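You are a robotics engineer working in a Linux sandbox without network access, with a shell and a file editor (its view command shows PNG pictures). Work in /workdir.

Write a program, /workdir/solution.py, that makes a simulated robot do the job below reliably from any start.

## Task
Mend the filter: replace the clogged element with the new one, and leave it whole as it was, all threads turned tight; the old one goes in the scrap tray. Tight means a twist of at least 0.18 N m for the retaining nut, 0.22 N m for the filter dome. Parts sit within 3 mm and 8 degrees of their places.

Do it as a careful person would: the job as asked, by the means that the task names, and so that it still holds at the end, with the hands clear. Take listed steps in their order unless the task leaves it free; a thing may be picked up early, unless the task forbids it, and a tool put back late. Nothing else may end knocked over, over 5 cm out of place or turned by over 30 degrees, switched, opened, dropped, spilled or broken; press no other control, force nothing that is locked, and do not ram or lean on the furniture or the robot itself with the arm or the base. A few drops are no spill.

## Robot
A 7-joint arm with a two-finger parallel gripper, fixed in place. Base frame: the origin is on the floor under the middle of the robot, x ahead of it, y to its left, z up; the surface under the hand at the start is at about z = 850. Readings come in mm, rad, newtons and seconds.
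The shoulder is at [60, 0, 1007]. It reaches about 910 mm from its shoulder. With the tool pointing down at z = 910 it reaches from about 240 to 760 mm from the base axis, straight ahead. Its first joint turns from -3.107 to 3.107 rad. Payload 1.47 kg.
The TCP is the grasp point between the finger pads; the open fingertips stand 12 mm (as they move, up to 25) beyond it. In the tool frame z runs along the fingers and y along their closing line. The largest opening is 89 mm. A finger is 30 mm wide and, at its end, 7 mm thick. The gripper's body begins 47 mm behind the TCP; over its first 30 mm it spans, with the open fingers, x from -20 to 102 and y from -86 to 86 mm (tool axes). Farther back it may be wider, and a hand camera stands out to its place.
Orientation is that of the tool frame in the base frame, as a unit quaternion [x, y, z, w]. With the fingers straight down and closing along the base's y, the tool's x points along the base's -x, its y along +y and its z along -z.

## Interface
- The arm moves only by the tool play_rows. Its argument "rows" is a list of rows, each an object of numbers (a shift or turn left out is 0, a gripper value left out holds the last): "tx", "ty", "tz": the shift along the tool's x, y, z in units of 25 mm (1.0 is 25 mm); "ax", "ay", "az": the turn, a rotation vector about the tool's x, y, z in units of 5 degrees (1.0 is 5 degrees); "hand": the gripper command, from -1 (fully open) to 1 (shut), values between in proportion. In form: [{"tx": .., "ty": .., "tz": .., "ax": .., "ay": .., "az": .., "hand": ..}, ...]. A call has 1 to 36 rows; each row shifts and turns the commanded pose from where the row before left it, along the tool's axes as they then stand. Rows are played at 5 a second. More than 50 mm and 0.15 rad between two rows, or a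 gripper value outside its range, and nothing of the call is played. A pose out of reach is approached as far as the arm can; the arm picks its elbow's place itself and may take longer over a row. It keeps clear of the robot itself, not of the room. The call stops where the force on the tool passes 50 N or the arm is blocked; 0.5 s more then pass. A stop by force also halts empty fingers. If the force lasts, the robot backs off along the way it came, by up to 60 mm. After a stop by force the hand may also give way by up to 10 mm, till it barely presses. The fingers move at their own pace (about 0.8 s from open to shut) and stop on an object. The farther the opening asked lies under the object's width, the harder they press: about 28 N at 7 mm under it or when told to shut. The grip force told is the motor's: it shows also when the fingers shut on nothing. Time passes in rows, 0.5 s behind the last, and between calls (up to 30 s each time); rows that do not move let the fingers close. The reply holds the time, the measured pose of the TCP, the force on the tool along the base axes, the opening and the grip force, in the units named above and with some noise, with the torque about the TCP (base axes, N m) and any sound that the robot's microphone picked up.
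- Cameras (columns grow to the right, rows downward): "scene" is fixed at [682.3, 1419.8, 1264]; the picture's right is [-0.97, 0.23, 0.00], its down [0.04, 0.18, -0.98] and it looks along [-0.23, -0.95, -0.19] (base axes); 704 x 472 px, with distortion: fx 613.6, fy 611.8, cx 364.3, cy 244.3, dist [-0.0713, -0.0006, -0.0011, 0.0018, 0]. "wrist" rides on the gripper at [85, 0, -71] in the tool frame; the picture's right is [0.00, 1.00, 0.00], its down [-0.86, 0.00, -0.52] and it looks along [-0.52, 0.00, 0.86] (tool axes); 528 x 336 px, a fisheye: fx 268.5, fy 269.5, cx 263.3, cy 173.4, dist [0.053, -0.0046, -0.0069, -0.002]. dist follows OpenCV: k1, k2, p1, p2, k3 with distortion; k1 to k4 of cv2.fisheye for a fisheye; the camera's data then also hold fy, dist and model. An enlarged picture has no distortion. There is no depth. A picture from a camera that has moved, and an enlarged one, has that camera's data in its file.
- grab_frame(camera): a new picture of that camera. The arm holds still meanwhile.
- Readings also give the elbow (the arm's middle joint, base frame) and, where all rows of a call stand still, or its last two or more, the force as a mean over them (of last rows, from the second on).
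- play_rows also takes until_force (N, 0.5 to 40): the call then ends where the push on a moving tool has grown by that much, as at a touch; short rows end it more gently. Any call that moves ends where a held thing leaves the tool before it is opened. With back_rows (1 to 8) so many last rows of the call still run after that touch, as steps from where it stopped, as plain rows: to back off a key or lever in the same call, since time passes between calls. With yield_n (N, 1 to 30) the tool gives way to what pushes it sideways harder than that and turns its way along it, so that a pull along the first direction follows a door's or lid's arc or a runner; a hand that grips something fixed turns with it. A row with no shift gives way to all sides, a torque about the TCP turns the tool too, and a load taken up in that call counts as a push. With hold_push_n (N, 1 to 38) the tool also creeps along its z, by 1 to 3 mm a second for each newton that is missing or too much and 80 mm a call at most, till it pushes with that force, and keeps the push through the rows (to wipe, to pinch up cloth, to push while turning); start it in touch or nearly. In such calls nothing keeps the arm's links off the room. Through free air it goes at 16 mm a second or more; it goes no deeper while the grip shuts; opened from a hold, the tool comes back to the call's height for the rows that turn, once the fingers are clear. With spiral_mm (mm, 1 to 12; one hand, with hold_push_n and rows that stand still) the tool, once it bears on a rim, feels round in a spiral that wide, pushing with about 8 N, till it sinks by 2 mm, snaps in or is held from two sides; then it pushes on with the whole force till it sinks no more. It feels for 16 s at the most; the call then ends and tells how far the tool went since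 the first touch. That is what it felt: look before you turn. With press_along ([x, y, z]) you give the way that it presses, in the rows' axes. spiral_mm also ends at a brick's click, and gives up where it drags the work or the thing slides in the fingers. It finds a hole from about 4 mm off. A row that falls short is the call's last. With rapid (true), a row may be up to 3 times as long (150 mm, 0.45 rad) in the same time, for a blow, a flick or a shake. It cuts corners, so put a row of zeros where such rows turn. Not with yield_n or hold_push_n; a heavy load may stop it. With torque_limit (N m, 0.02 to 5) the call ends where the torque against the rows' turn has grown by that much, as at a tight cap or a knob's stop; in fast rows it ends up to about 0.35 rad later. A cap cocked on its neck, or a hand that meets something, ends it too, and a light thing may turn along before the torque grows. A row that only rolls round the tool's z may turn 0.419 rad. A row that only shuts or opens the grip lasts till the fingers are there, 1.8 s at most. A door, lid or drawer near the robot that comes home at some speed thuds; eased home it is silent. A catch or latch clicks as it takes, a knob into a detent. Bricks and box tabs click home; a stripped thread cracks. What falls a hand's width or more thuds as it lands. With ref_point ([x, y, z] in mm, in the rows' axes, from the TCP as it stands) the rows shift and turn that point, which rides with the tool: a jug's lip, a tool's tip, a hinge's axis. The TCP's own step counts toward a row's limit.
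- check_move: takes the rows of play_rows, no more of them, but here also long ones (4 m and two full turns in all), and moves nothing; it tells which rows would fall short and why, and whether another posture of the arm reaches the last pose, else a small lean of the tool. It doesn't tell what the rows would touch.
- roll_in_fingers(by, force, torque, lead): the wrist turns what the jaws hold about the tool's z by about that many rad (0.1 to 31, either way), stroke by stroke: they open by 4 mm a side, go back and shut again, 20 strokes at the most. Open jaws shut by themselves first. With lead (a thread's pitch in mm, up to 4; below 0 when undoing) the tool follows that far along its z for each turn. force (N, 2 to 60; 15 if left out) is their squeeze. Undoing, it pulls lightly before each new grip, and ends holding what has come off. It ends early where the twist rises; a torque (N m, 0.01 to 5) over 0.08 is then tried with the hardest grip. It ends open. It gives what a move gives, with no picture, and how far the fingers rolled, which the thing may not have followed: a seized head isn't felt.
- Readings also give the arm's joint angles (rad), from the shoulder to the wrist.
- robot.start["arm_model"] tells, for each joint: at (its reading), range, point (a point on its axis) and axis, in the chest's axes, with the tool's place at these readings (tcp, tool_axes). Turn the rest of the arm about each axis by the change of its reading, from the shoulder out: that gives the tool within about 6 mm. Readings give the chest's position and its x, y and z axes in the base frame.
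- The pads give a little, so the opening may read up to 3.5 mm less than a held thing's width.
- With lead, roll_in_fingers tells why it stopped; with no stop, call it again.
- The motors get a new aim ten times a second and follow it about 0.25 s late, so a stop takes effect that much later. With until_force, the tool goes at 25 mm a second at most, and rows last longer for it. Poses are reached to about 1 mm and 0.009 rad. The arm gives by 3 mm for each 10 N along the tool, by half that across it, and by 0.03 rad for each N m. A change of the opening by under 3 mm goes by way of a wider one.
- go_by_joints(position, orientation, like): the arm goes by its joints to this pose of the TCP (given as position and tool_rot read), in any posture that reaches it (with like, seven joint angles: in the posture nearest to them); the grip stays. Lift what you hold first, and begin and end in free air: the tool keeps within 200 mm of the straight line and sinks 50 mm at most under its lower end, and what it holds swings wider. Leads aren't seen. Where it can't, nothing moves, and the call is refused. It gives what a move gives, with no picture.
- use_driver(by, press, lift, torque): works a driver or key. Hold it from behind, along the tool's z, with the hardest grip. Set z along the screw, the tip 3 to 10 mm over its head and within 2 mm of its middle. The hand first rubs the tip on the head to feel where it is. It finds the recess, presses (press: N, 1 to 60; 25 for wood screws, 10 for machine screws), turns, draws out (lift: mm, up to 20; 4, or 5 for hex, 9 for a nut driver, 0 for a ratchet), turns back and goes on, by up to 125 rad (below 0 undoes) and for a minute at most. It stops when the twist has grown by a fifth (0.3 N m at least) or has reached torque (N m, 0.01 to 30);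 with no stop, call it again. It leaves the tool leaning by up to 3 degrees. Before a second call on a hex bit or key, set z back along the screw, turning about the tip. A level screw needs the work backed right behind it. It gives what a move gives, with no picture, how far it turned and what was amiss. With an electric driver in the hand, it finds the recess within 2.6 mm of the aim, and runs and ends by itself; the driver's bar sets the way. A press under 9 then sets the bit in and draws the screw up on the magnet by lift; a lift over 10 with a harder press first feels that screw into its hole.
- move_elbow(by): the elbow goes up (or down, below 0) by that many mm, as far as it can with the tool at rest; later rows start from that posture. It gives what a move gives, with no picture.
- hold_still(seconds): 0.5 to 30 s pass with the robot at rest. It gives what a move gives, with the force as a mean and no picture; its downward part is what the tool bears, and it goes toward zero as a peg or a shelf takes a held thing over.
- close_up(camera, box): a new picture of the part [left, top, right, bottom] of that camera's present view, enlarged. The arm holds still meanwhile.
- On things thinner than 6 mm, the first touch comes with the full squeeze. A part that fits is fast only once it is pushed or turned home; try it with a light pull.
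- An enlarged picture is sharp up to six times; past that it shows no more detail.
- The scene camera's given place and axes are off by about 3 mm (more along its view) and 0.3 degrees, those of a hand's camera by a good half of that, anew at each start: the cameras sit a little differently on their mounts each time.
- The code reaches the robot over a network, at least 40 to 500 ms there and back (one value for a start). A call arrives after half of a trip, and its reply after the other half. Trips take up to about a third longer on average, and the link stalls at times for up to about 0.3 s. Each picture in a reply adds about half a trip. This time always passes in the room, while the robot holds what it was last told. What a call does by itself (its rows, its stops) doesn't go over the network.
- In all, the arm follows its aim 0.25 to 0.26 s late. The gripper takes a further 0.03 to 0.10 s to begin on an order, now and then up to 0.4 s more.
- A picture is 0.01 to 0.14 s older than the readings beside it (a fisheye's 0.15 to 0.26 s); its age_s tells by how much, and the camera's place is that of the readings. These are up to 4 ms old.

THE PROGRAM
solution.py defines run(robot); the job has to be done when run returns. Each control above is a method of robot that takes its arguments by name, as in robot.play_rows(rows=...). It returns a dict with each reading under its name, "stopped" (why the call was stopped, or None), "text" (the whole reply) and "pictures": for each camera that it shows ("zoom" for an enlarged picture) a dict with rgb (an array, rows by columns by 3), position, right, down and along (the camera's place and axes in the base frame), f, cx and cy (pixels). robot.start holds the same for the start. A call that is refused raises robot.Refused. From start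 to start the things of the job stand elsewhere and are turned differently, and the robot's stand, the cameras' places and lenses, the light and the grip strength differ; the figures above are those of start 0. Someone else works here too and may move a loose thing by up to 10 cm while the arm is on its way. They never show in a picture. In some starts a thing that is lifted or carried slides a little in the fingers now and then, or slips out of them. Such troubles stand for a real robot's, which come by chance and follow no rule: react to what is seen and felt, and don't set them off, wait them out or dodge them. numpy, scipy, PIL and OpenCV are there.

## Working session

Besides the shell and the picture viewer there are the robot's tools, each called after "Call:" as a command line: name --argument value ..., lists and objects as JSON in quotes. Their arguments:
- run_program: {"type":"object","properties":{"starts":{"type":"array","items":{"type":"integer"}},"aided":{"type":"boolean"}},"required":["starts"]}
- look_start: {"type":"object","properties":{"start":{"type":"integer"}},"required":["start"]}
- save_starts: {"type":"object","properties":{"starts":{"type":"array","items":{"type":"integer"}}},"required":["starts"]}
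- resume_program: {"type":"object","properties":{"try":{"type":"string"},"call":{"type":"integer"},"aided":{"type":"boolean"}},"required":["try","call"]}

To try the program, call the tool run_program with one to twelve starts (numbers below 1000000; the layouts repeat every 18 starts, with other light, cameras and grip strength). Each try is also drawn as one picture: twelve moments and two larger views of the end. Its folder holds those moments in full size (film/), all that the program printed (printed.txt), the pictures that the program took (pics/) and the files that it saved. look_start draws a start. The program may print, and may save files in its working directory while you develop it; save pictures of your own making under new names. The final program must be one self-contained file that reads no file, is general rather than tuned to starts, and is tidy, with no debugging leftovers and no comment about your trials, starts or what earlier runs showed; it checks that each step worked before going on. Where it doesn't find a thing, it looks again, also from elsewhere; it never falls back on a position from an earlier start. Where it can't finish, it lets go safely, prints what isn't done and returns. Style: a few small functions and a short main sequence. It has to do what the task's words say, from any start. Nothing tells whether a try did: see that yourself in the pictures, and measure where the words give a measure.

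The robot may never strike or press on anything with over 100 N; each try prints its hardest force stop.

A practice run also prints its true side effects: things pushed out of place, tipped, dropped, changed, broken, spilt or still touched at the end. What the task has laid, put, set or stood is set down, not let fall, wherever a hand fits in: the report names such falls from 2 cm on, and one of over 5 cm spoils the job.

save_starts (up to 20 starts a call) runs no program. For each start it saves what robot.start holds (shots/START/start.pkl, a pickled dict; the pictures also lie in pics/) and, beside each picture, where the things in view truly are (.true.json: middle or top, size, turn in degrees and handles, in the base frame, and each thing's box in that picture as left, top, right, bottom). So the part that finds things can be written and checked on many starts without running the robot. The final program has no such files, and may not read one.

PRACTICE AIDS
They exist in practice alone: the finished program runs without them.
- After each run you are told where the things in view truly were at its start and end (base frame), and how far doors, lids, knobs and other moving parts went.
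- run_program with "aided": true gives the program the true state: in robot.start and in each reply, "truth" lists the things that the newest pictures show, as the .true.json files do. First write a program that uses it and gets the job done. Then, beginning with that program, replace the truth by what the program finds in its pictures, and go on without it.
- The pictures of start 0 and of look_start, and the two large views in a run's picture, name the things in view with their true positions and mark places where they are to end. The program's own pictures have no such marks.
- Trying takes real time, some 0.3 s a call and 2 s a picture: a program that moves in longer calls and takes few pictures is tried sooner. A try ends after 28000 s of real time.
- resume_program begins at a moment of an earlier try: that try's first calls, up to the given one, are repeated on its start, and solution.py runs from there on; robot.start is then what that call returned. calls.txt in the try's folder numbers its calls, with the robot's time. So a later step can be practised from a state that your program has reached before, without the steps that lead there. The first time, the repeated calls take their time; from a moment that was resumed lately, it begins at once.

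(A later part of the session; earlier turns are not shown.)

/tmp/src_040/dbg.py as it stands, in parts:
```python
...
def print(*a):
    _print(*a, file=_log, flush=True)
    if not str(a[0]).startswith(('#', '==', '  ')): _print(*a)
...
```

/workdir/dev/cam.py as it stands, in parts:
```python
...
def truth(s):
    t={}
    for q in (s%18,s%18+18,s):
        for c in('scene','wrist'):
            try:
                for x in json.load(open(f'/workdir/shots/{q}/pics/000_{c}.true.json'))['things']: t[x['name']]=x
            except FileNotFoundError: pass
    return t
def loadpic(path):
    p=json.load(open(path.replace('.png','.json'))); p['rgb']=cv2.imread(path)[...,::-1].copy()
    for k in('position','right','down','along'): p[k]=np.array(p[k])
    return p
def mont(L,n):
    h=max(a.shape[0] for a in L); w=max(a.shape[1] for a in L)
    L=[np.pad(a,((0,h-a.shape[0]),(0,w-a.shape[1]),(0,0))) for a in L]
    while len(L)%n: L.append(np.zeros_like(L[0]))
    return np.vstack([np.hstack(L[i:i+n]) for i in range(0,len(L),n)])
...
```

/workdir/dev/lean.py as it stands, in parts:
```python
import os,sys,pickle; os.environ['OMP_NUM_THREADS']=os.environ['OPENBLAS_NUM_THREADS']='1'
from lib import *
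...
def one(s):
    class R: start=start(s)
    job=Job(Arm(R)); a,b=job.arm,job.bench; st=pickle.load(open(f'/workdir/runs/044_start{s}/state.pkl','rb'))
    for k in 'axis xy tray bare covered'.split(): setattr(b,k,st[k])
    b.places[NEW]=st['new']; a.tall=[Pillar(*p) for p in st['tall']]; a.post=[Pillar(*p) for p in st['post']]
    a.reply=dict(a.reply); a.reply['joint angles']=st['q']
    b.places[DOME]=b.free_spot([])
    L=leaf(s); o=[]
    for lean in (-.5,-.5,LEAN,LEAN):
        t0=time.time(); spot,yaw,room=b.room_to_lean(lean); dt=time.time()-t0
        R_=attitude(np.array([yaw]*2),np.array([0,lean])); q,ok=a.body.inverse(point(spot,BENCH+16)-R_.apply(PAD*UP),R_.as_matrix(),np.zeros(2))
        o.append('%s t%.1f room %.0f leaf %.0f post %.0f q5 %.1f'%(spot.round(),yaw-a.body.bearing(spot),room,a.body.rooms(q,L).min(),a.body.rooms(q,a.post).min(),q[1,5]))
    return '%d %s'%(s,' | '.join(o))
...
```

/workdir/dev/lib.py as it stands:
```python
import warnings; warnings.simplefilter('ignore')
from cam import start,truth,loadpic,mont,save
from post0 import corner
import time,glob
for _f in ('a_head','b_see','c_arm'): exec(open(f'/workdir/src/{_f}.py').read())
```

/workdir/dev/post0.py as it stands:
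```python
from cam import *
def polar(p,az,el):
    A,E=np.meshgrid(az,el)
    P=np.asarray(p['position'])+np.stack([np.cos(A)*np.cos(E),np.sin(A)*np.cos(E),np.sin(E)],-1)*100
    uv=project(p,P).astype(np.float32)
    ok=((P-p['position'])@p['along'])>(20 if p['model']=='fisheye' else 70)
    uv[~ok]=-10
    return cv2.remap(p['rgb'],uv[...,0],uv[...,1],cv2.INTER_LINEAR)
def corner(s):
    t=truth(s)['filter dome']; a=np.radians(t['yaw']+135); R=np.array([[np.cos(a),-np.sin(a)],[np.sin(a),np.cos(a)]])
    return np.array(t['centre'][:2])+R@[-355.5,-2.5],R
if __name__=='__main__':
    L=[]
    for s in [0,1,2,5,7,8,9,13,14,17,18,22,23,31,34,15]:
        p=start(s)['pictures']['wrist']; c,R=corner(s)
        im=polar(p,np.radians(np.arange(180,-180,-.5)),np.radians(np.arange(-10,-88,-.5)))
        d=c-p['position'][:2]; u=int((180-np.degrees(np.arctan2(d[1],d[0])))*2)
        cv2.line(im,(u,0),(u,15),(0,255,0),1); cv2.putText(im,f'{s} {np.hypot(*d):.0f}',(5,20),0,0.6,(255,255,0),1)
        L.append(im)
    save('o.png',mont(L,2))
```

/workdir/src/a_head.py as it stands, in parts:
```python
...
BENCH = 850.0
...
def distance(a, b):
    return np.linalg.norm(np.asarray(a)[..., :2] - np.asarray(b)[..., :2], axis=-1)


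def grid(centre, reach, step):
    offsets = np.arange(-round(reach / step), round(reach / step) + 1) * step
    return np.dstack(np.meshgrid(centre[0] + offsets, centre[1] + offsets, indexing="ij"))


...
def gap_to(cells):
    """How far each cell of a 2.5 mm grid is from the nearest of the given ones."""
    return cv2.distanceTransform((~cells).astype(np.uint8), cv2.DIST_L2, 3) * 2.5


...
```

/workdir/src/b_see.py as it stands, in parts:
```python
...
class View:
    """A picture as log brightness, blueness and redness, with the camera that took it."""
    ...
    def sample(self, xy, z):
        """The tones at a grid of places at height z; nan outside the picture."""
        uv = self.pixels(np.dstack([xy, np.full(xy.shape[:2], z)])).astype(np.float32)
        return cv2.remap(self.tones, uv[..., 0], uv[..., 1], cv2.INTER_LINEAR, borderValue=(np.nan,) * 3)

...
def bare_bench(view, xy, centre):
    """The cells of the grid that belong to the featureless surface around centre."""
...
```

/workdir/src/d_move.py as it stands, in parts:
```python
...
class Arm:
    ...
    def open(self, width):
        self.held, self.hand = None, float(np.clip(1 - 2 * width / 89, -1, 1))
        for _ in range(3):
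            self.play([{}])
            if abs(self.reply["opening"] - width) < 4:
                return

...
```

Call:
run_program --starts '[243,4,120,5,6,8]' --aided true

```text
start 243: the program ran to its end; ended at 647 s after 249 calls; force stops 0; side effects: none; picture: runs/046_start243/film.png
truly, at the start (base frame, mm): new element middle [383.0, 485.0, 870.0], turned 68.0 degrees; retaining nut middle [424.0, 325.0, 943.0], turned -135.0 degrees; filter dome middle [424.0, 325.0, 922.0], turned -135.0 degrees; clogged element middle [424.0, 325.0, 916.0], turned -135.0 degrees; vac scrap top [302.0, 409.0, 854.0], turned 147.0 degrees; scrap tray middle [302.0, 409.0, 864.0], turned 147.0 degrees
truly, at the end (base frame, mm): new element middle [383.0, 485.0, 870.0], turned 68.0 degrees; retaining nut middle [477.0, 497.0, 857.0], turned 103.0 degrees; filter dome middle [517.0, 397.0, 888.0], turned 53.0 degrees; clogged element middle [424.0, 325.0, 916.0], turned -135.0 degrees; vac scrap top [302.0, 409.0, 854.0], turned 147.0 degrees; scrap tray middle [302.0, 409.0, 864.0], turned 147.0 degrees; leaflet middle [527.0, 159.0, 983.0], turned -154.0 degrees
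parked at call 135
tip from [299.25 265.07] [-0.5, 0.85] -> [296.75 197.57] call 161 [([291.0, 190.0, 865.0], 90)]
tip from [290.75 190.57] [0.85] -> [309.25 217.57] call 176 [([305.0, 233.0, 857.0], 180)]
flip over: True [([305.0, 233.0, 857.0], 180)]
tip from [304.95 233.27] [-0.5, 0.85] -> [284.25 292.57] call 213 [([275.0, 296.0, 865.0], 90)]
tip from [275.25 294.57] [0.85] -> [259.25 272.57] call 228 [([267.0, 258.0, 857.0], 0)]
fetch: True [([267.0, 258.0, 858.0], 0)]
end [([477.0, 497.0, 857.0], 0)]

start 4: the program ran to its end; ended at 499 s after 214 calls; force stops 0; side effects: vac nut on the floor; picture: runs/046_start4/film.png
truly, at the start (base frame, mm): new element middle [683.0, 319.0, 870.0], turned -7.0 degrees; retaining nut middle [566.0, 255.0, 943.0], turned -135.0 degrees; filter dome middle [566.0, 255.0, 922.0], turned -135.0 degrees; clogged element middle [566.0, 255.0, 916.0], turned -135.0 degrees; vac scrap top [480.0, 381.0, 854.0], turned 34.0 degrees; leaflet middle [753.0, 88.0, 983.0], turned -127.0 degrees; scrap tray middle [480.0, 381.0, 864.0], turned 34.0 degrees
truly, at the end (base frame, mm): new element middle [683.0, 319.0, 870.0], turned -7.0 degrees; retaining nut middle [407.0, 13.0, 7.0], turned 177.0 degrees; filter dome middle [458.0, 209.0, 888.0], turned 49.0 degrees; clogged element middle [566.0, 255.0, 916.0], turned -135.0 degrees; vac scrap top [480.0, 381.0, 854.0], turned 34.0 degrees; leaflet middle [753.0, 88.0, 983.0], turned -127.0 degrees; scrap tray middle [480.0, 381.0, 864.0], turned 34.0 degrees
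parked at call 146
tip from [533.52 136.4 ] [-0.5, 0.85] -> [495.42  84.1 ] call 172 [([498.0, 88.0, 865.0], 90)]
tip from [496.42  86.1 ] [0.85] -> [537.92  86.6 ] call 187 [([525.0, 80.0, 857.0], 180)]
flip over: True [([525.0, 80.0, 857.0], 180)]
p(NUT)
  File "solution.py", line 493, in grip
    raise Dropped(f"the fingers missed the {part.name}")
<run_path>.Dropped: the fingers missed the retaining nut

start 120: the program did not end by itself; ended at 345 s after 174 calls; force stops 0; side effects: vac nut is still touched; picture: runs/046_start120/film.png
truly, at the start (base frame, mm): new element middle [545.0, 394.0, 870.0], turned 75.0 degrees; retaining nut middle [530.0, 290.0, 943.0], turned -135.0 degrees; filter dome middle [530.0, 290.0, 922.0], turned -135.0 degrees; clogged element middle [530.0, 290.0, 916.0], turned -135.0 degrees; vac scrap top [449.0, 180.0, 854.0], turned -135.0 degrees
truly, at the end (base frame, mm): new element middle [545.0, 394.0, 870.0], turned 75.0 degrees; retaining nut middle [503.0, 428.0, 976.0], turned 125.0 degrees; filter dome middle [428.0, 325.0, 888.0], turned 58.0 degrees; clogged element middle [530.0, 290.0, 916.0], turned -135.0 degrees; vac scrap top [449.0, 180.0, 854.0], turned -135.0 degrees; scrap tray middle [449.0, 180.0, 864.0], turned -135.0 degrees; leaflet middle [703.0, 97.0, 983.0], turned -121.0 degrees
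parked at call 152

start 5: the program did not end by itself; ended at 354 s after 161 calls; force stops 0; side effects: vac nut is still touched; picture: runs/046_start5/film.png
truly, at the start (base frame, mm): new element middle [244.0, 415.0, 870.0], turned 132.0 degrees; retaining nut middle [424.0, 325.0, 943.0], turned -135.0 degrees; filter dome middle [424.0, 325.0, 922.0], turned -135.0 degrees; clogged element middle [424.0, 325.0, 916.0], turned -135.0 degrees; vac scrap top [327.0, 350.0, 854.0], turned 135.0 degrees; leaflet middle [574.0, 227.0, 983.0], turned -134.0 degrees
truly, at the end (base frame, mm): new element middle [244.0, 415.0, 870.0], turned 132.0 degrees; retaining nut middle [380.0, 565.0, 979.0], turned 160.0 degrees; filter dome middle [416.0, 438.0, 888.0], turned 64.0 degrees; clogged element middle [424.0, 325.0, 916.0], turned -135.0 degrees; vac scrap top [327.0, 350.0, 854.0], turned 135.0 degrees; scrap tray middle [327.0, 350.0, 864.0], turned 135.0 degrees; leaflet middle [574.0, 227.0, 983.0], turned -134.0 degrees
parked at call 142

start 6: the program ran to its end; ended at 473 s after 209 calls; force stops 0; side effects: none; picture: runs/046_start6/film.png
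truly, at the start (base frame, mm): new element middle [425.0, 534.0, 870.0], turned 106.0 degrees; retaining nut middle [495.0, 396.0, 943.0], turned -135.0 degrees; filter dome middle [495.0, 396.0, 922.0], turned -135.0 degrees; clogged element middle [495.0, 396.0, 916.0], turned -135.0 degrees; vac scrap top [414.0, 286.0, 854.0], turned -135.0 degrees; scrap tray middle [414.0, 286.0, 864.0], turned -135.0 degrees; leaflet middle [608.0, 182.0, 983.0], turned -138.0 degrees
truly, at the end (base frame, mm): new element middle [425.0, 534.0, 870.0], turned 106.0 degrees; retaining nut middle [331.0, 541.0, 857.0], turned 58.0 degrees; filter dome middle [374.0, 416.0, 888.0], turned 76.0 degrees; clogged element middle [495.0, 396.0, 916.0], turned -135.0 degrees; vac scrap top [414.0, 286.0, 854.0], turned -135.0 degrees; scrap tray middle [414.0, 286.0, 864.0], turned -135.0 degrees; leaflet middle [608.0, 182.0, 983.0], turned -138.0 degrees
parked at call 146
tip from [293.61 409.87] [-0.5, 0.85] -> [361.71 546.37] call 175 [([356.0, 549.0, 866.0], 90)]
tip from [356.71 548.37] [0.85] -> [359.21 538.87] call 191 [([354.0, 534.0, 857.0], 180)]
flip over: True [([354.0, 534.0, 857.0], 180)]
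n rows], **options))
  File "solution.py", line 424, in heed
    raise Dropped(f"the {part.name} slipped out")
<run_path>.Dropped: the retaining nut slipped out

start 8: the program ran to its end; ended at 534 s after 232 calls; force stops 0; side effects: none; picture: runs/046_start8/film.png
truly, at the start (base frame, mm): new element middle [383.0, 603.0, 870.0], turned -138.0 degrees; retaining nut middle [460.0, 431.0, 943.0], turned -135.0 degrees; filter dome middle [460.0, 431.0, 922.0], turned -135.0 degrees; clogged element middle [460.0, 431.0, 916.0], turned -135.0 degrees; vac scrap top [342.0, 477.0, 854.0], turned 170.0 degrees; scrap tray middle [342.0, 477.0, 864.0], turned 170.0 degrees
truly, at the end (base frame, mm): new element middle [383.0, 603.0, 870.0], turned -138.0 degrees; retaining nut middle [418.0, 291.0, 866.0], turned -39.0 degrees; filter dome middle [376.0, 343.0, 888.0], turned 43.0 degrees; clogged element middle [460.0, 431.0, 916.0], turned -135.0 degrees; vac scrap top [342.0, 477.0, 854.0], turned 170.0 degrees; leaflet middle [572.0, 268.0, 983.0], turned -117.0 degrees; scrap tray middle [342.0, 477.0, 864.0], turned 170.0 degrees
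parked at call 144
tip from [255.19 380.45] [-0.5, 0.85] -> [284.29 339.45] call 171 [([290.0, 348.0, 865.0], 90)]
tip from [288.29 348.45] [0.85] -> [266.79 386.95] call 188 [([255.0, 379.0, 857.0], 180)]
flip over: True [([255.0, 379.0, 857.0], 180)]
tip from [254.29 379.85] [-0.5, 0.85] -> [419.29 281.95] call 226 [([418.0, 291.0, 866.0], 90)]
"solution.py", line 825, in tip_nut
    raise Failed("something is in the way of the toppled nut")
<run_path>.Failed: something is in the way of the toppled nut
```

```bash
cd /workdir/runs; for s in 120 5; do echo "=== $s"; tail -n 8 046_start$s/log.txt | cut -c1-220; cat 046_start$s/printed.txt | tail -n 5; tail -n 3 046_start$s/calls.txt; done; for s in 4 6 8; do echo "=== $s";  tail -n 26 046_start$s/log.txt | cut -c1-200; done; free -g; nproc
```

```text
=== 120
#170 play9  t333.1 [502.2, 431.9, 1003.3] y-42 l[0 0] F[0.6, -0.5, -0.3] T0.0 o45.5 g0.1 j7 1.66 sw -0.31 room 97 
  -> set_down retaining nut True
#171 play32 {'until_force': 4} t340.1 [504.3, 428.9, 882.2] y-42 l[-359  315] F[-0.4, -0.3, -0.2] T0.0 o45.5 g0.1 j7 1.39 sw -0.46 room 158 
#172 play2  t341.1 [506.6, 428.1, 881.4] y-42 l[-359  315] F[0.4, 0.4, -0.1] T0.0 o45.5 g0.1 j7 1.39 sw -0.47 room 157 
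#173 play1  t342.2 [506.7, 428.1, 881.5] y-42 l[-359  315] F[0.07, 0.08, 0.03] T0.01 o30.9 g28.1 j7 1.39 sw -0.47 room 157 
#174 play10  t344.9 [500.0, 430.5, 1001.5] y-42 l[1 4] F[0.1, 0.9, 0.5] T0.01 o30.9 g28.1 j7 1.66 sw -0.30 room 96 
      TRUTH retaining nut [503.0, 428.0, 976.0] tilt 28
== room_to_lean
parked at call 152
172 341.1 s play_rows
173 342.2 s play_rows
174 344.9 s play_rows
=== 5
#157 play9  t341.1 [374.1, 565.4, 1002.2] y-3 l[ 0 -4] F[0.7, -0.3, -1.1] T0.01 o45.8 g0.0 j7 1.26 sw -0.33 room 105 
  -> set_down retaining nut True
#158 play32 {'until_force': 4} t348.2 [382.2, 564.4, 882.2] y-3 l[-473   33] F[-0.2, 0.6, -0.4] T0.02 o45.8 g0.0 j7 1.09 sw -0.51 room 131 
#159 play2  t349.4 [381.6, 565.8, 880.3] y-3 l[-482   26] F[0.8, 0.3, 0.2] T0.0 o45.8 g0.0 j7 1.09 sw -0.51 room 123 
#160 play1  t350.8 [381.6, 565.8, 880.4] y-3 l[-482   26] F[-0.22, -0.3, -0.01] T-0.01 o30.6 g28.0 j7 1.09 sw -0.51 room 123 
#161 play10  t353.5 [375.1, 565.0, 1003.0] y-3 l[2 2] F[-0.5, -0.2, -0.8] T0.0 o30.6 g27.8 j7 1.25 sw -0.31 room 104 
      TRUTH retaining nut [380.0, 565.0, 979.0] tilt 29
== room_to_lean
parked at call 142
159 349.4 s play_rows
160 350.8 s play_rows
161 353.5 s play_rows
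=== 4
#202 go_b0  t455.0 [525.1, 78.7, 988.4] y-148 l[-2 -1] F[0.1, 0.5, -0.4] T0.01 o54.0 g0.0 j7 2.75 sw 0.00 room 142 
#203 play30 {'until_force': 4} t461.6 [524.7, 78.9, 874.7] y-148 l[-2 -1] F[0.1, -0.7, -0.1] T0.01 o54.0 g0.0 j7 2.76 sw -0.01 room 144 
#204 play1  t462.8 [524.7, 78.9, 874.9] y-148 l[0 0] F[-0.21, 0.15, -0.01] T-0.01 o30.7 g27.9 j7 2.76 sw -0.01 room 144 
#205 play10  t465.4 [524.6, 78.8, 1002.7] y-148 l[0 0] F[-0.5, 0.3, 0.3] T0.03 o30.7 g28.1 j7 2.75 sw 0.00 room 142 
      TRUTH retaining nut [525.0, 79.0, 985.0] tilt 180
== room_to_lean
  -> room_to_lean (array([415.42,  54.1 ]), np.float64(-0.13657069538802483))
#206 go_b0  t476.9 [415.5, 54.1, 988.2] y-8 l[-6  2] F[0.2, -0.2, 0.3] T0.01 o30.7 g27.8 j7 0.29 sw -0.00 room 146 
      TRUTH retaining nut [415.0, 54.0, 971.0] tilt 180
== set_down retaining nut
#207 play21 {'until_force': 4} t481.7 [415.6, 54.1, 890.3] y-8 l[4 0] F[-0.5, 0.8, -0.3] T0.02 o30.7 g27.8 j7 0.29 sw 0.00 room 145 
      TRUTH retaining nut [415.0, 54.0, 873.0] tilt 179
#208 play13 {'until_force': 4} t484.4 [415.7, 53.9, 874.8] y-8 l[4 0] F[-0.8, -0.8, 0.8] T0.03 o30.7 g28.0 j7 0.29 sw 0.00 room 145 stopped in row 10: the force on the tool changed by as much as was a
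#209 play5 {'until_force': 4} t485.5 [415.9, 53.9, 874.8] y-8 l[4 0] F[-0.8, -0.7, 0.4] T0.0 o30.7 g27.8 j7 0.29 sw 0.00 room 145 stopped in row 3: the force on the tool changed by as much as was aske
#210 play1  t486.5 [415.9, 53.9, 874.8] y-8 l[4 0] F[0.03, -0.01, 0.01] T-0.01 o45.5 g0.1 j7 0.29 sw 0.00 room 145 heard: thud
      TRUTH retaining nut [416.0, 55.0, 109.0] tilt 179
#211 play4  t487.9 [416.6, 54.1, 895.3] y-8 l[6 0] F[-0.4, -0.5, 0.4] T0.02 o45.5 g0.1 j7 0.29 sw 0.00 room 145 heard: thud
      TRUTH retaining nut [407.0, 13.0, 7.0] tilt 180
#212 play9  t490.3 [416.1, 54.0, 1003.1] y-8 l[4 0] F[-0.6, 0.4, 0.0] T-0.03 o45.5 g0.1 j7 0.29 sw 0.00 room 145 
  -> set_down retaining nut True
#213 play32 {'until_force': 4} t497.3 [423.3, 53.1, 881.6] y-8 l[-474   61] F[1.2, -1.6, -0.6] T0.0 o45.5 g0.2 j7 0.17 sw 0.01 room 156 
#214 play1  t498.8 [423.0, 53.1, 882.1] y-8 l[-474   61] F[-0.23, -0.17, -0.22] T0.0 o0.0 g20.7 j7 0.17 sw 0.01 room 156 
p(NUT)
  File "solution.py", line 493, in grip
    raise Dropped(f"the fingers missed the {part.name}")
<run_path>.Dropped: the fingers missed the retaining nut
=== 6
== survey
#195 go_b0  t444.4 [494.3, 395.8, 1101.3] y-104 l[-3  0] F[-0.5, 0.1, 0.0] T-0.01 o54.5 g0.0 j7 2.56 sw -0.00 room 152 
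#196 grab_frame
#197 go_b0  t447.1 [493.7, 396.2, 1101.0] y-21 l[0 0] F[-0.3, 1.0, 0.2] T-0.01 o54.5 g0.1 j7 1.11 sw -0.01 room 153 
#198 grab_frame
#199 go_b0  t449.8 [494.3, 396.2, 1101.9] y65 l[0 0] F[0.0, -0.3, 0.5] T0.01 o54.5 g0.0 j7 -0.38 sw -0.02 room 154 
#200 grab_frame
#201 go_b0  t452.5 [494.8, 396.2, 1101.8] y148 l[1 2] F[0.2, 0.2, -0.2] T0.0 o54.5 g0.0 j7 -1.82 sw -0.04 room 157 
#202 grab_frame
  -> fit_tray [414.21 288.37]
  -> survey {'new element': array([426.71, 533.87]), 'filter dome': array([374.21, 416.37]), 'retaining nut': array([354.21, 533.87])}
#203 play1  t458.8 [494.8, 396.2, 1101.7] y148 l[1 2] F[-0.34, -0.02, 0.11] T0.01 o54.5 g0.0 j7 -1.82 sw -0.04 room 157 
#204 go_b0  t461.3 [353.8, 533.9, 1002.9] y174 l[0 0] F[0.5, 0.8, 0.5] T0.02 o54.5 g0.2 j7 -1.64 sw -0.66 room 104 
#205 close_up
  -> blue_patch 0.57788163
  -> fit_rings retaining nut foot [351.21 534.87 850.  ] d [ 1.2 -0.4] fit 0.86
  -> is_upside_down True
== tip_nut [352.41 534.47] [-0.5, 0.85] {} truth [([354.0, 534.0, 857.0], 180)]
#206 go_b0  t463.0 [352.2, 534.6, 987.4] y173 l[-2 -2] F[-0.2, -1.3, 0.2] T-0.01 o54.5 g0.0 j7 -1.63 sw -0.66 room 105 
#207 play29 {'until_force': 4} t469.5 [352.1, 534.6, 876.2] y174 l[-2 -2] F[0.0, 0.2, 0.3] T0.01 o54.5 g0.1 j7 -1.57 sw -0.67 room 118 
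#208 play1  t470.7 [352.2, 534.6, 876.2] y174 l[-2 -2] F[-0.11, 0.06, 0.04] T-0.01 o30.8 g28.3 j7 -1.57 sw -0.67 room 118 
#209 play10  t473.4 [351.6, 535.0, 1003.2] y174 l[0 2] F[-0.6, -0.6, 0.3] T0.01 o0.0 g2.3 j7 -1.65 sw -0.66 room 102 heard: thud
n rows], **options))
  File "solution.py", line 424, in heed
    raise Dropped(f"the {part.name} slipped out")
<run_path>.Dropped: the retaining nut slipped out
=== 8
#220 go_b0  t512.2 [419.7, 281.3, 987.7] y50 l[ 2 -4] F[0.8, -0.5, -0.3] T0.02 o30.9 g27.9 j7 -0.20 sw 0.01 room 243 
      TRUTH retaining nut [422.0, 284.0, 964.0] tilt 152
== set_down retaining nut
#221 play21 {'until_force': 4} t517.1 [410.5, 273.8, 891.5] y49 l[483 575] F[-0.1, 1.0, 0.0] T-0.01 o30.9 g27.8 j7 -1.01 sw -0.56 room 236 
      TRUTH retaining nut [423.0, 289.0, 878.0] tilt 103
#222 play13 {'until_force': 4} t519.4 [412.2, 273.5, 880.1] y49 l[483 575] F[-0.3, 0.8, 0.0] T0.0 o30.9 g28.2 j7 -1.00 sw -0.59 room 238 stopped in row 8: the force on the tool changed by as much as w
#223 play7 {'until_force': 4} t520.5 [412.1, 273.2, 880.1] y49 l[483 575] F[0.3, -0.6, 1.4] T-0.03 o30.9 g27.6 j7 -1.00 sw -0.59 room 238 stopped in row 3: the force on the tool changed by as much as 
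#224 play1  t521.6 [411.9, 273.1, 879.8] y49 l[483 575] F[0.0, 0.0, 0.5] T0.03 o45.8 g0.1 j7 -1.00 sw -0.59 room 238 
      TRUTH retaining nut [418.0, 291.0, 865.0] tilt 90
#225 play3  t522.8 [410.6, 273.1, 892.6] y49 l[483 575] F[-0.2, -0.4, 1.0] T0.0 o45.8 g0.1 j7 -1.00 sw -0.55 room 238 
  -> set_down retaining nut True
#226 play10  t525.5 [419.3, 281.6, 900.9] y50 l[ 9 -5] F[0.0, -0.2, 0.7] T-0.03 o45.8 g0.0 j7 -0.19 sw -0.00 room 243 
tip from [254.29 379.85] [-0.5, 0.85] -> [419.29 281.95] call 226 [([418.0, 291.0, 866.0], 90)]
#227 play1  t526.6 [419.3, 281.6, 900.8] y50 l[ 9 -5] F[0.08, -0.33, 0.14] T-0.05 o53.8 g0.1 j7 -0.19 sw -0.00 room 243 
#228 go_b0  t528.3 [419.1, 282.1, 1002.8] y38 l[2 1] F[-0.2, -0.2, 0.2] T0.03 o53.8 g0.0 j7 -0.00 sw 0.00 room 243 
#229 close_up
  -> blue_patch 0.5658655
  -> fit_rings retaining nut foot [416.29 290.95 850.  ] d [-0.8  0.4] fit 0.39
  -> flute_heading 0.86612195
== tip_nut [416.29 290.95] [0.85] {'turns': array([0.18])} truth [([418.0, 291.0, 866.0], 90)]
#230 go_b0  t529.7 [416.0, 291.2, 987.8] y50 l[-4 -2] F[-0.1, -0.3, 0.0] T-0.02 o53.8 g0.1 j7 -0.19 sw 0.00 room 237 
#231 play29 {'until_force': 4} t533.2 [415.7, 290.9, 938.7] y50 l[-4  0] F[0.0, 0.2, -0.3] T-0.01 o53.8 g0.1 j7 -0.18 sw 0.00 room 237 stopped in row 14: the force on the tool changed by as much as wa
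#232 play17 {'until_force': 4} t534.3 [416.2, 291.3, 938.5] y50 l[-3  1] F[-0.3, -0.1, -0.3] T-0.02 o53.8 g0.1 j7 -0.18 sw -0.00 room 237 stopped in row 2: the force on the tool changed by as much as 
"solution.py", line 825, in tip_nut
    raise Failed("something is in the way of the toppled nut")
<run_path>.Failed: something is in the way of the toppled nut
               total        used        free      shared  buff/cache   available
Mem:               3           0           3           0           0           3
Swap:              0           0           0
2
```

```bash
cd /workdir/dev; cat > bm.py <<'EOF'
import pickle,numpy as np,cv2
ims=[]
for s in (0,1,2,3,4,5,6,7,8,9,12,13):
    st=pickle.load(open(f'/workdir/runs/044_start{s}/state.pkl','rb'))
    im=np.zeros(st['bare'].shape+(3,),np.uint8); im[st['bare']]=(160,160,160); im[st['covered']]=(0,0,120)
    P=lambda p:(int((p[1]-st['xy'][0,0,1])/2.5),int((p[0]-st['xy'][0,0,0])/2.5))
    cv2.circle(im,P(st['axis']),4,(255,0,0),-1); cv2.circle(im,P((60,0)),6,(0,255,0),-1); cv2.circle(im,P((60,0)),260,(0,255,0),1); cv2.circle(im,P(st['post'][0]),9,(0,255,255),-1)
    if s==4: cv2.circle(im,P((415,54)),3,(255,0,255),-1)
    im=np.ascontiguousarray(im[::-1,::-1]); cv2.putText(im,'%d n=%d'%(s,len(st['tall'])),(5,15),0,.5,(255,255,255)); ims.append(im)
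cv2.imwrite('o.png',np.vstack([np.hstack(ims[i:i+4]) for i in (0,4,8)]))
EOF
python bm.py; ls ../runs/044_start4/pics
```

```text
000_scene.json
000_scene.png
000_wrist.json
000_wrist.png
005_wrist.json
005_wrist.png
008_wrist.json
008_wrist.png
013_zoom.json
013_zoom.png
014_wrist.json
014_wrist.png
017_zoom.json
017_zoom.png
021_zoom.json
021_zoom.png
023_zoom.json
023_zoom.png
026_zoom.json
026_zoom.png
028_zoom.json
028_zoom.png
030_zoom.json
030_zoom.png
033_zoom.json
033_zoom.png
035_zoom.json
035_zoom.png
037_wrist.json
037_wrist.png
040_wrist.json
040_wrist.png
042_wrist.json
042_wrist.png
045_wrist.json
045_wrist.png
```

View /workdir/dev/o.png

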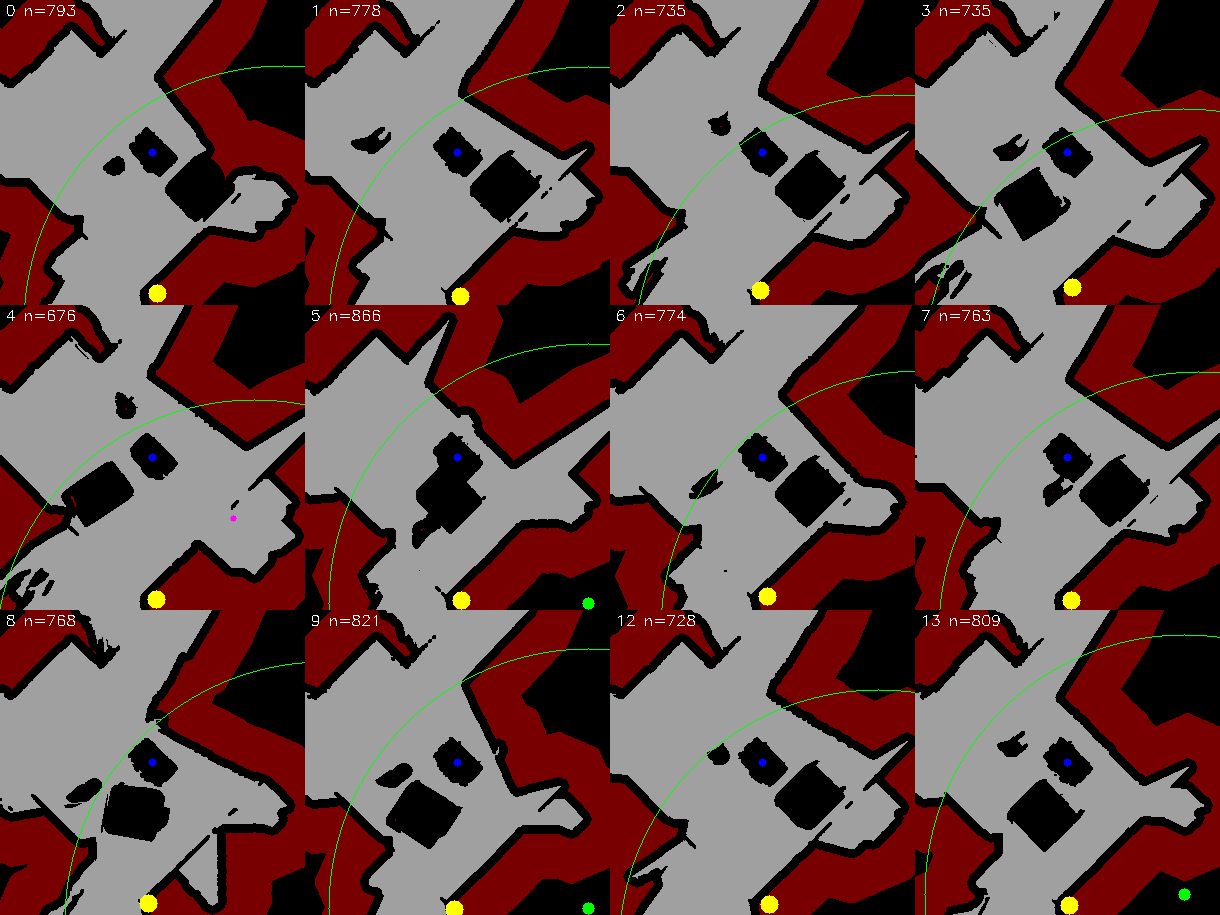

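```bash
cd /workdir/dev; grep -n "def loadpic" -A14 cam.py; cat > bm2.py <<'EOF'
from lib import *
import pickle,os
ims=[]
for s in (4,3,1,8):
    st=pickle.load(open(f'/workdir/runs/044_start{s}/state.pkl','rb'))
    fs=sorted(glob.glob(f'/workdir/runs/044_start{s}/pics/*_wrist.png'))[-4:]
    row=[]
    for f in fs:
        v=View(loadpic(f)); flat=v.sample(st['xy'],BENCH)
        im=np.nan_to_num(np.clip((flat[...,0]-np.nanmedian(flat[...,0]))*160+128,0,255)).astype(np.uint8)
        im=cv2.cvtColor(im,cv2.COLOR_GRAY2BGR); b=bare_bench(v,st['xy'],st['axis']); im[b,2]=np.clip(im[b,2].astype(int)+30,0,255)
        row.append(im[::-1,::-1])
    ims.append(np.hstack(row))
cv2.imwrite('o.png',np.vstack(ims))
EOF
python bm2.py
```

```text
44:def loadpic(path):
45-    p=json.load(open(path.replace('.png','.json'))); p['rgb']=cv2.imread(path)[...,::-1].copy()
46-    for k in('position','right','down','along'): p[k]=np.array(p[k])
47-    return p
48-def mont(L,n):
49-    h=max(a.shape[0] for a in L); w=max(a.shape[1] for a in L)
50-    L=[np.pad(a,((0,h-a.shape[0]),(0,w-a.shape[1]),(0,0))) for a in L]
51-    while len(L)%n: L.append(np.zeros_like(L[0]))
52-    return np.vstack([np.hstack(L[i:i+n]) for i in range(0,len(L),n)])
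53-def save(name,rgb): cv2.imwrite(name,np.ascontiguousarray(rgb[...,::-1]))
```

View /workdir/dev/o.png

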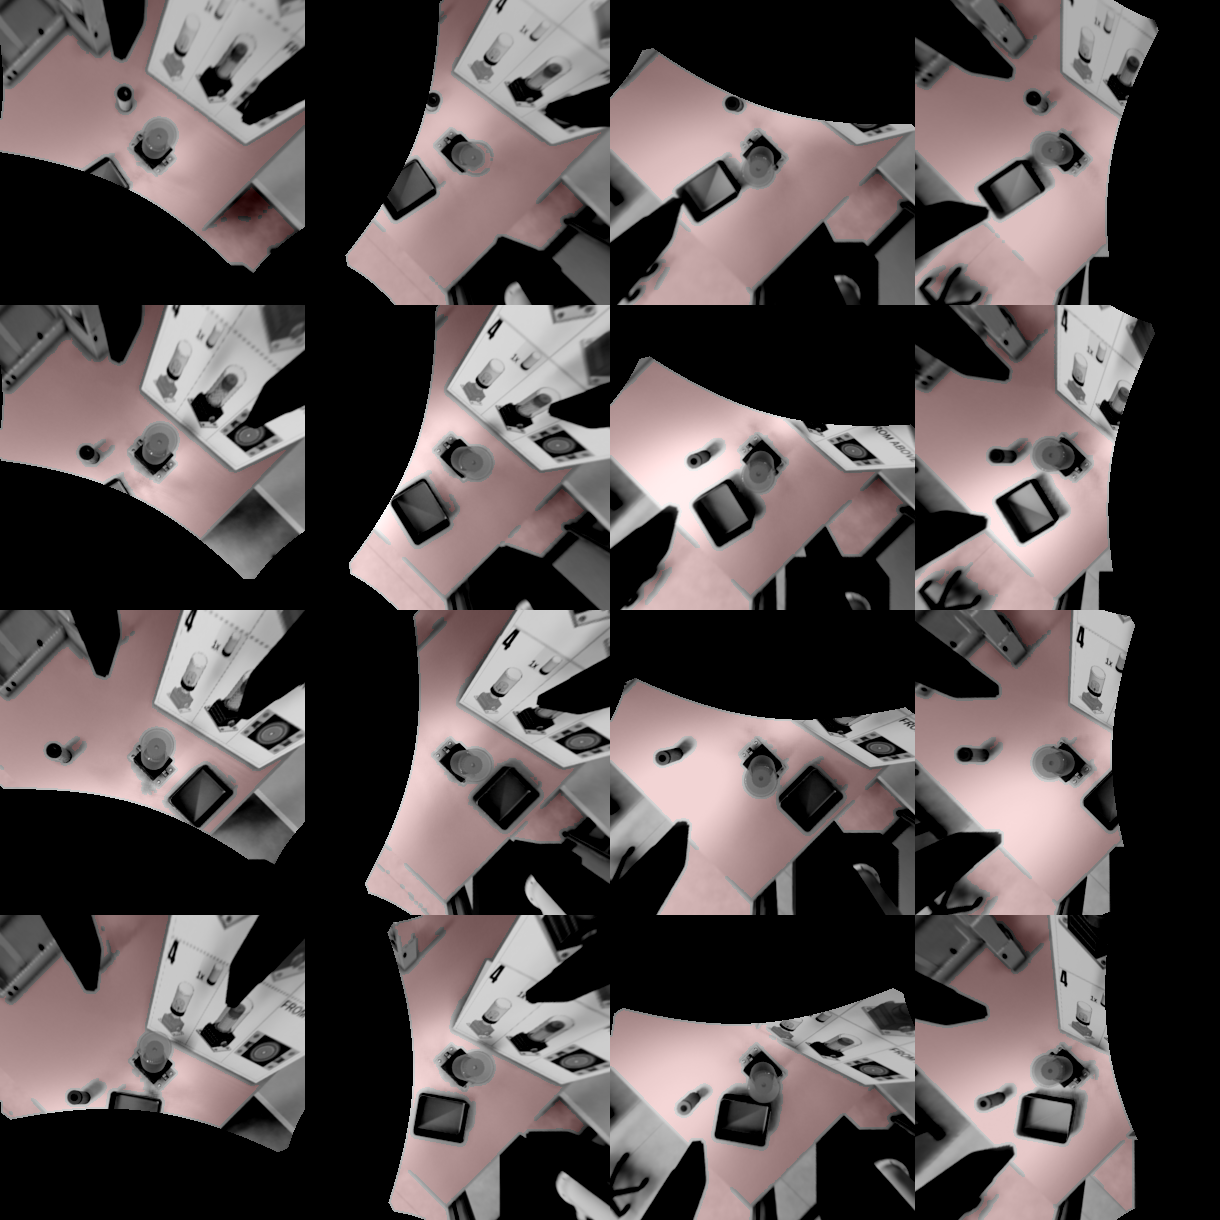

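```bash
cd /workdir/dev; cat > bm3.py <<'EOF'
from lib import *
import pickle,os
ims=[]
for s in (4,3,1,8):
    st=pickle.load(open(f'/workdir/runs/044_start{s}/state.pkl','rb'))
    fs=sorted(glob.glob(f'/workdir/runs/044_start{s}/pics/*_wrist.png'))[-4:]
    row=[]
    for f in fs:
        v=View(loadpic(f)); flat=v.sample(st['xy'],BENCH); b=bare_bench(v,st['xy'],st['axis'])
        ref=np.median(flat[b&(distance(st['xy'],st['axis'])<150)],0)
        im=np.nan_to_num(np.clip((flat[...,1]-ref[1])*800+128,0,255)).astype(np.uint8)
        im=cv2.applyColorMap(im,cv2.COLORMAP_JET); im[~b]//=4
        row.append(im[::-1,::-1])
    ims.append(np.hstack(row))
cv2.imwrite('o.png',np.vstack(ims))
EOF
python bm3.py
```

```text
(no output)
```

View /workdir/dev/o.png

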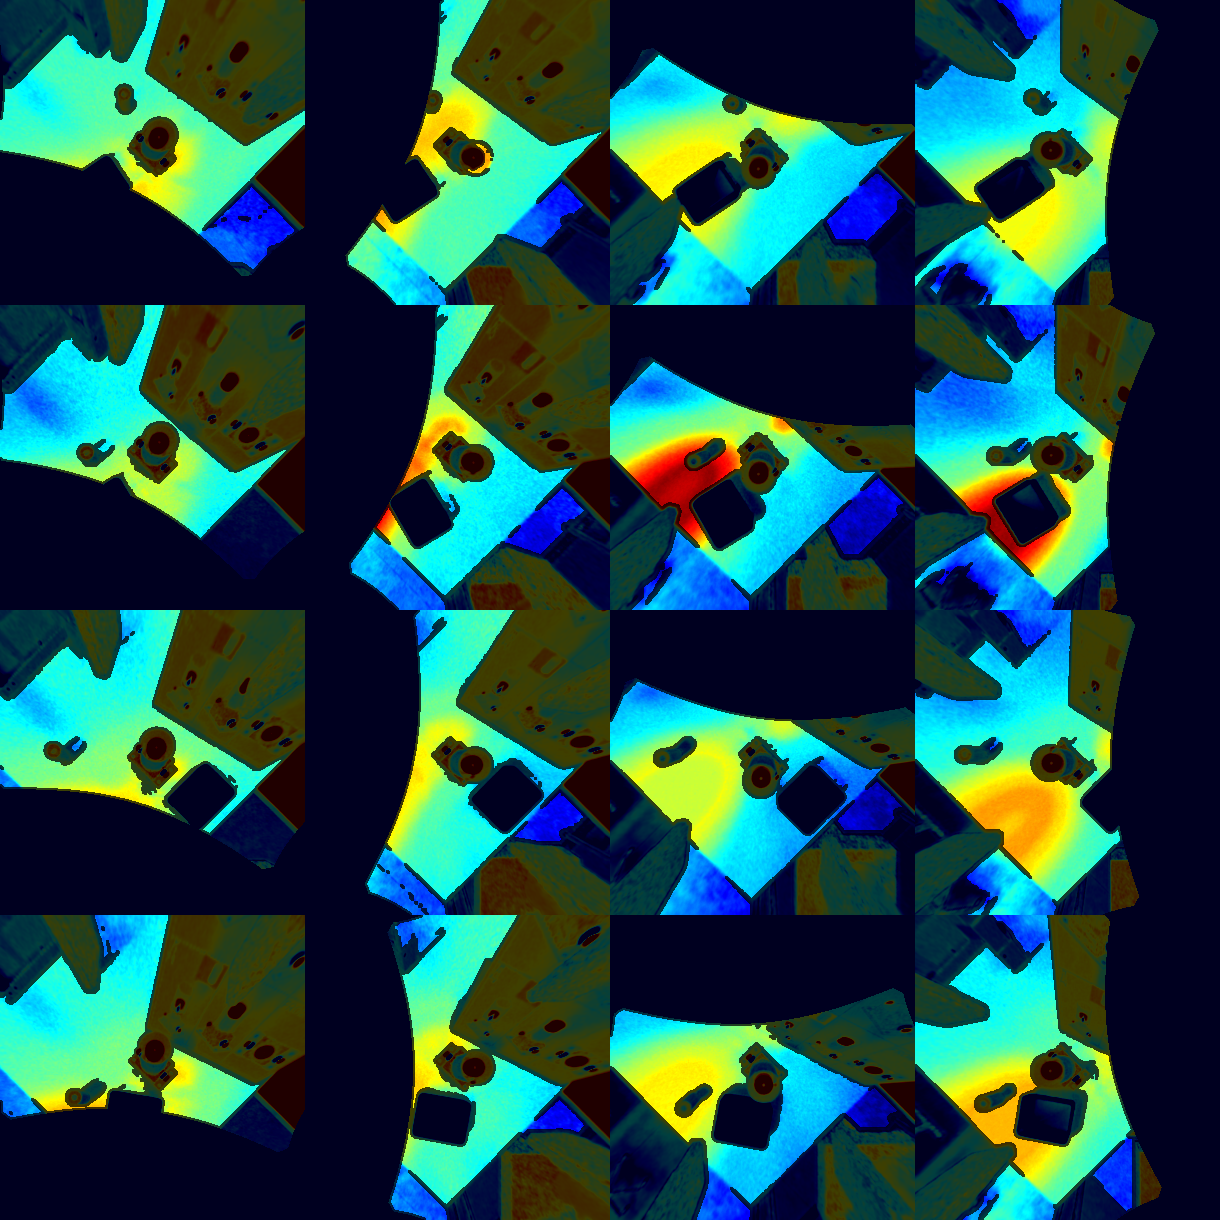

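```bash
cd /workdir/dev; cat > bm4.py <<'EOF'
import os,sys; os.environ['OMP_NUM_THREADS']=os.environ['OPENBLAS_NUM_THREADS']='1'
from lib import *
import json,re
def bb(view, xy, centre, w, sg, th):
    flat = view.sample(xy, BENCH)
    f = cv2.GaussianBlur(flat,(0,0),sg) if sg else flat
    slope = np.linalg.norm(np.gradient(f*[1,w,w], axis=(0, 1)), axis=(0, -1))
    smooth = (slope < th) & (flat[..., 0] > np.nanmedian(flat[..., 0]) - 0.9)
    _, labels = cv2.connectedComponents(cv2.erode(smooth.astype(np.uint8), np.ones((3, 3))), connectivity=4)
    sizes = np.bincount(labels[distance(xy, centre) < 150], minlength=labels.max() + 1)
    return (labels > 0) & (sizes[labels] > 0.25 * sizes[1:].max(initial=0))
VAR=eval(sys.argv[1])
def one(d):
    s=int(d.split('start')[1]); fs=[]
    for f in sorted(glob.glob(d+'/pics/*_wrist.png')):
        j=json.load(open(f.replace('.png','.json')))
        if abs(j['position'][2]-1147)<6: fs.append(f)
    fs=fs[:4]
    if len(fs)<4: return
    lay=s%18; axis=np.array(truth(lay)['filter dome']['centre'][:2]); c=np.array(corner(lay)[0])
    xy=grid(axis,380,2.5); views=[View(loadpic(f)) for f in fs]
    u=(xy-c)@[.707,.707]; v=(xy-c)@[.707,-.707]
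    out=(np.minimum(u,v)<-30); near=distance(xy,axis)<260
    r=[]; ims=[]
    for var in VAR:
        b=np.any([bb(w,xy,axis,*var) for w in views],0)
        r+=[(b&out).sum(),(b&~out&near).sum()]
        im=np.zeros(b.shape+(3,),np.uint8); im[b]=160; im[b&out]=(0,0,255); ims.append(im[::-2,::-2])
    return s,r,np.hstack(ims)
ds={int(d.split('start')[1]):d for d in sorted(glob.glob('/workdir/runs/0[34]*_start*'))}
from multiprocessing import Pool
with Pool(2) as p: R=[x for x in p.map(one,list(ds.values()),1) if x]
A=np.array([r[1] for r in R]); print(len(A))
for i,var in enumerate(VAR):
    keep=A[:,2*i+1]/A[:,1]; print(var,'leaks',(A[:,2*i]>300).sum(),'keep min %.2f p10 %.2f med %.2f'%(keep.min(),np.percentile(keep,10),np.median(keep)),'worst',R[keep.argmin()][0])
o=np.argsort(A[:,-1]/A[:,1])[:4].tolist()+np.argsort(-A[:,-2])[:3].tolist()
cv2.imwrite('o.png',np.vstack([R[i][2] for i in o]))
EOF
python bm4.py "[(1,0,.045),(3,0,.045),(2.5,0.7,.035),(4,1,.04),(3,1,.03),(3,0.8,.04)]"
```

```text
66
(1, 0, 0.045) leaks 66 keep min 1.00 p10 1.00 med 1.00 worst 54
(3, 0, 0.045) leaks 40 keep min 0.03 p10 0.95 med 0.96 worst 104
(2.5, 0.7, 0.035) leaks 39 keep min 0.02 p10 0.93 med 0.94 worst 104
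(4, 1, 0.04) leaks 23 keep min 0.00 p10 0.93 med 0.94 worst 104
(3, 1, 0.03) leaks 19 keep min 0.00 p10 0.91 med 0.92 worst 104
(3, 0.8, 0.04) leaks 39 keep min 0.02 p10 0.94 med 0.95 worst 104
```

View /workdir/dev/o.png

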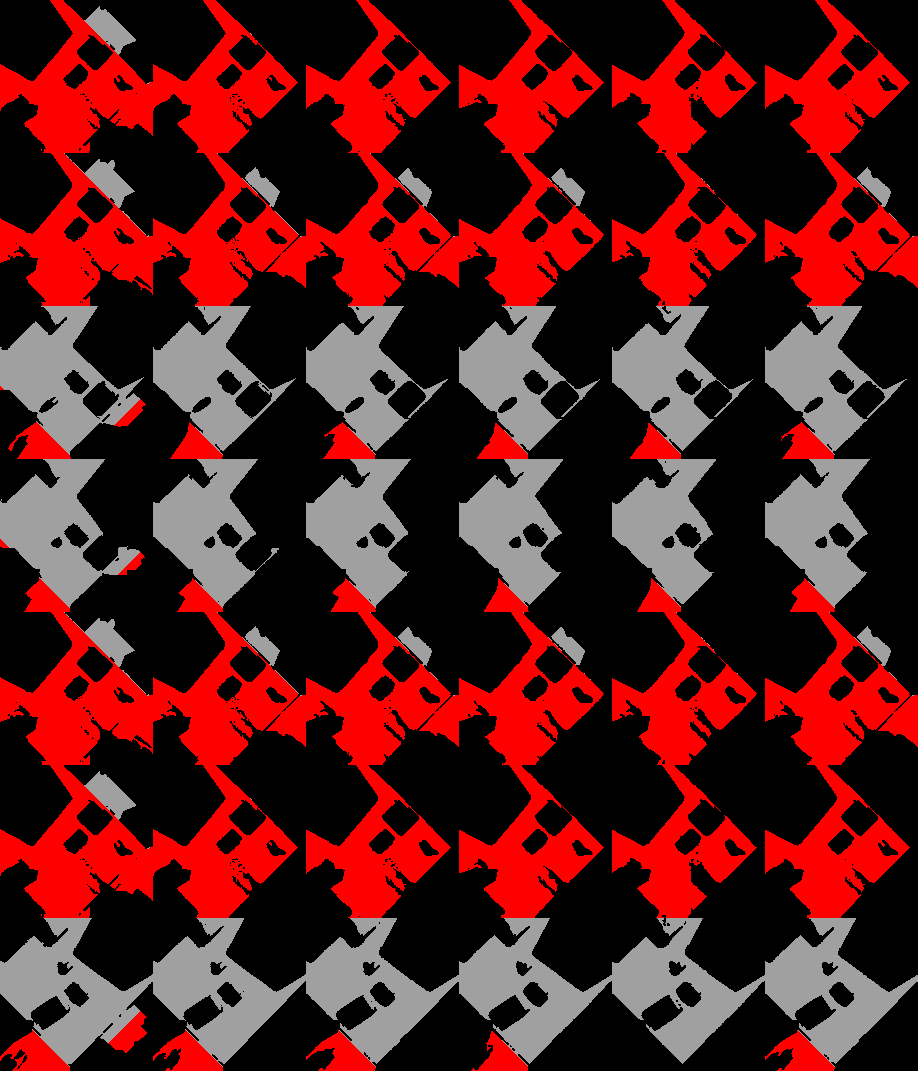

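```bash
cd /workdir/dev; cat > bm5.py <<'EOF'
import os,sys; os.environ['OMP_NUM_THREADS']=os.environ['OPENBLAS_NUM_THREADS']='1'
from lib import *
import json,re
src=open('bm4.py').read(); exec(src[src.index('def bb'):src.index('VAR=')])
VAR=eval(sys.argv[1])
def one(d):
    s=int(d.split('start')[1]); fs=[]
    for f in sorted(glob.glob(d+'/pics/*_wrist.png')):
        j=json.load(open(f.replace('.png','.json')))
        if abs(j['position'][2]-1147)<6: fs.append(f)
    fs=fs[:4]
    if len(fs)<4: return
    axis=np.array(truth(s%18)['filter dome']['centre'][:2])
    xy=grid(axis,380,2.5); views=[View(loadpic(f)) for f in fs]
    near=distance(xy,axis)<170
    b0=[bb(w,xy,axis,1,0,.045) for w in views]
    r=[]
    for w_,sg,th in VAR:
        sl=[]
        for v,b in zip(views,b0):
            f=v.sample(xy,BENCH); f=cv2.GaussianBlur(f,(0,0),sg) if sg else f
            sl.append(np.nanpercentile(np.linalg.norm(np.gradient(f*[1,w_,w_],axis=(0,1)),axis=(0,-1))[(gap_to(~b)>10)&near],90)/th)
        r.append(max(sl))
    b=np.any([bb(w,xy,axis,*VAR[-1]) for w in views],0)
    im=np.zeros(b.shape+(3,),np.uint8); im[np.any(b0,0)]=(0,0,255); im[b]=160; im=np.ascontiguousarray(im[::-1,::-1]); im=cv2.resize(im,(122,122),interpolation=cv2.INTER_AREA); cv2.putText(im,str(s),(2,10),0,.35,(0,255,255))
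    return s,r,im
ds={int(d.split('start')[1]):d for d in sorted(glob.glob('/workdir/runs/0[34]*_start*'))}
from multiprocessing import Pool
with Pool(2) as p: R=[x for x in p.map(one,list(ds.values()),1) if x]
A=np.array([r[1] for r in R]); print(np.median(A,0),A.max(0))
cv2.imwrite('o.png',mont([r[2] for r in R],10))
EOF
python bm5.py "[(1,0,.045),(3,1,.03),(4,1,.04),(4,1,.035)]"
```

```text
[0.32393173 0.58320791 0.53097152 0.60682459] [0.45796678 0.82804828 0.80983642 0.92552734]
```

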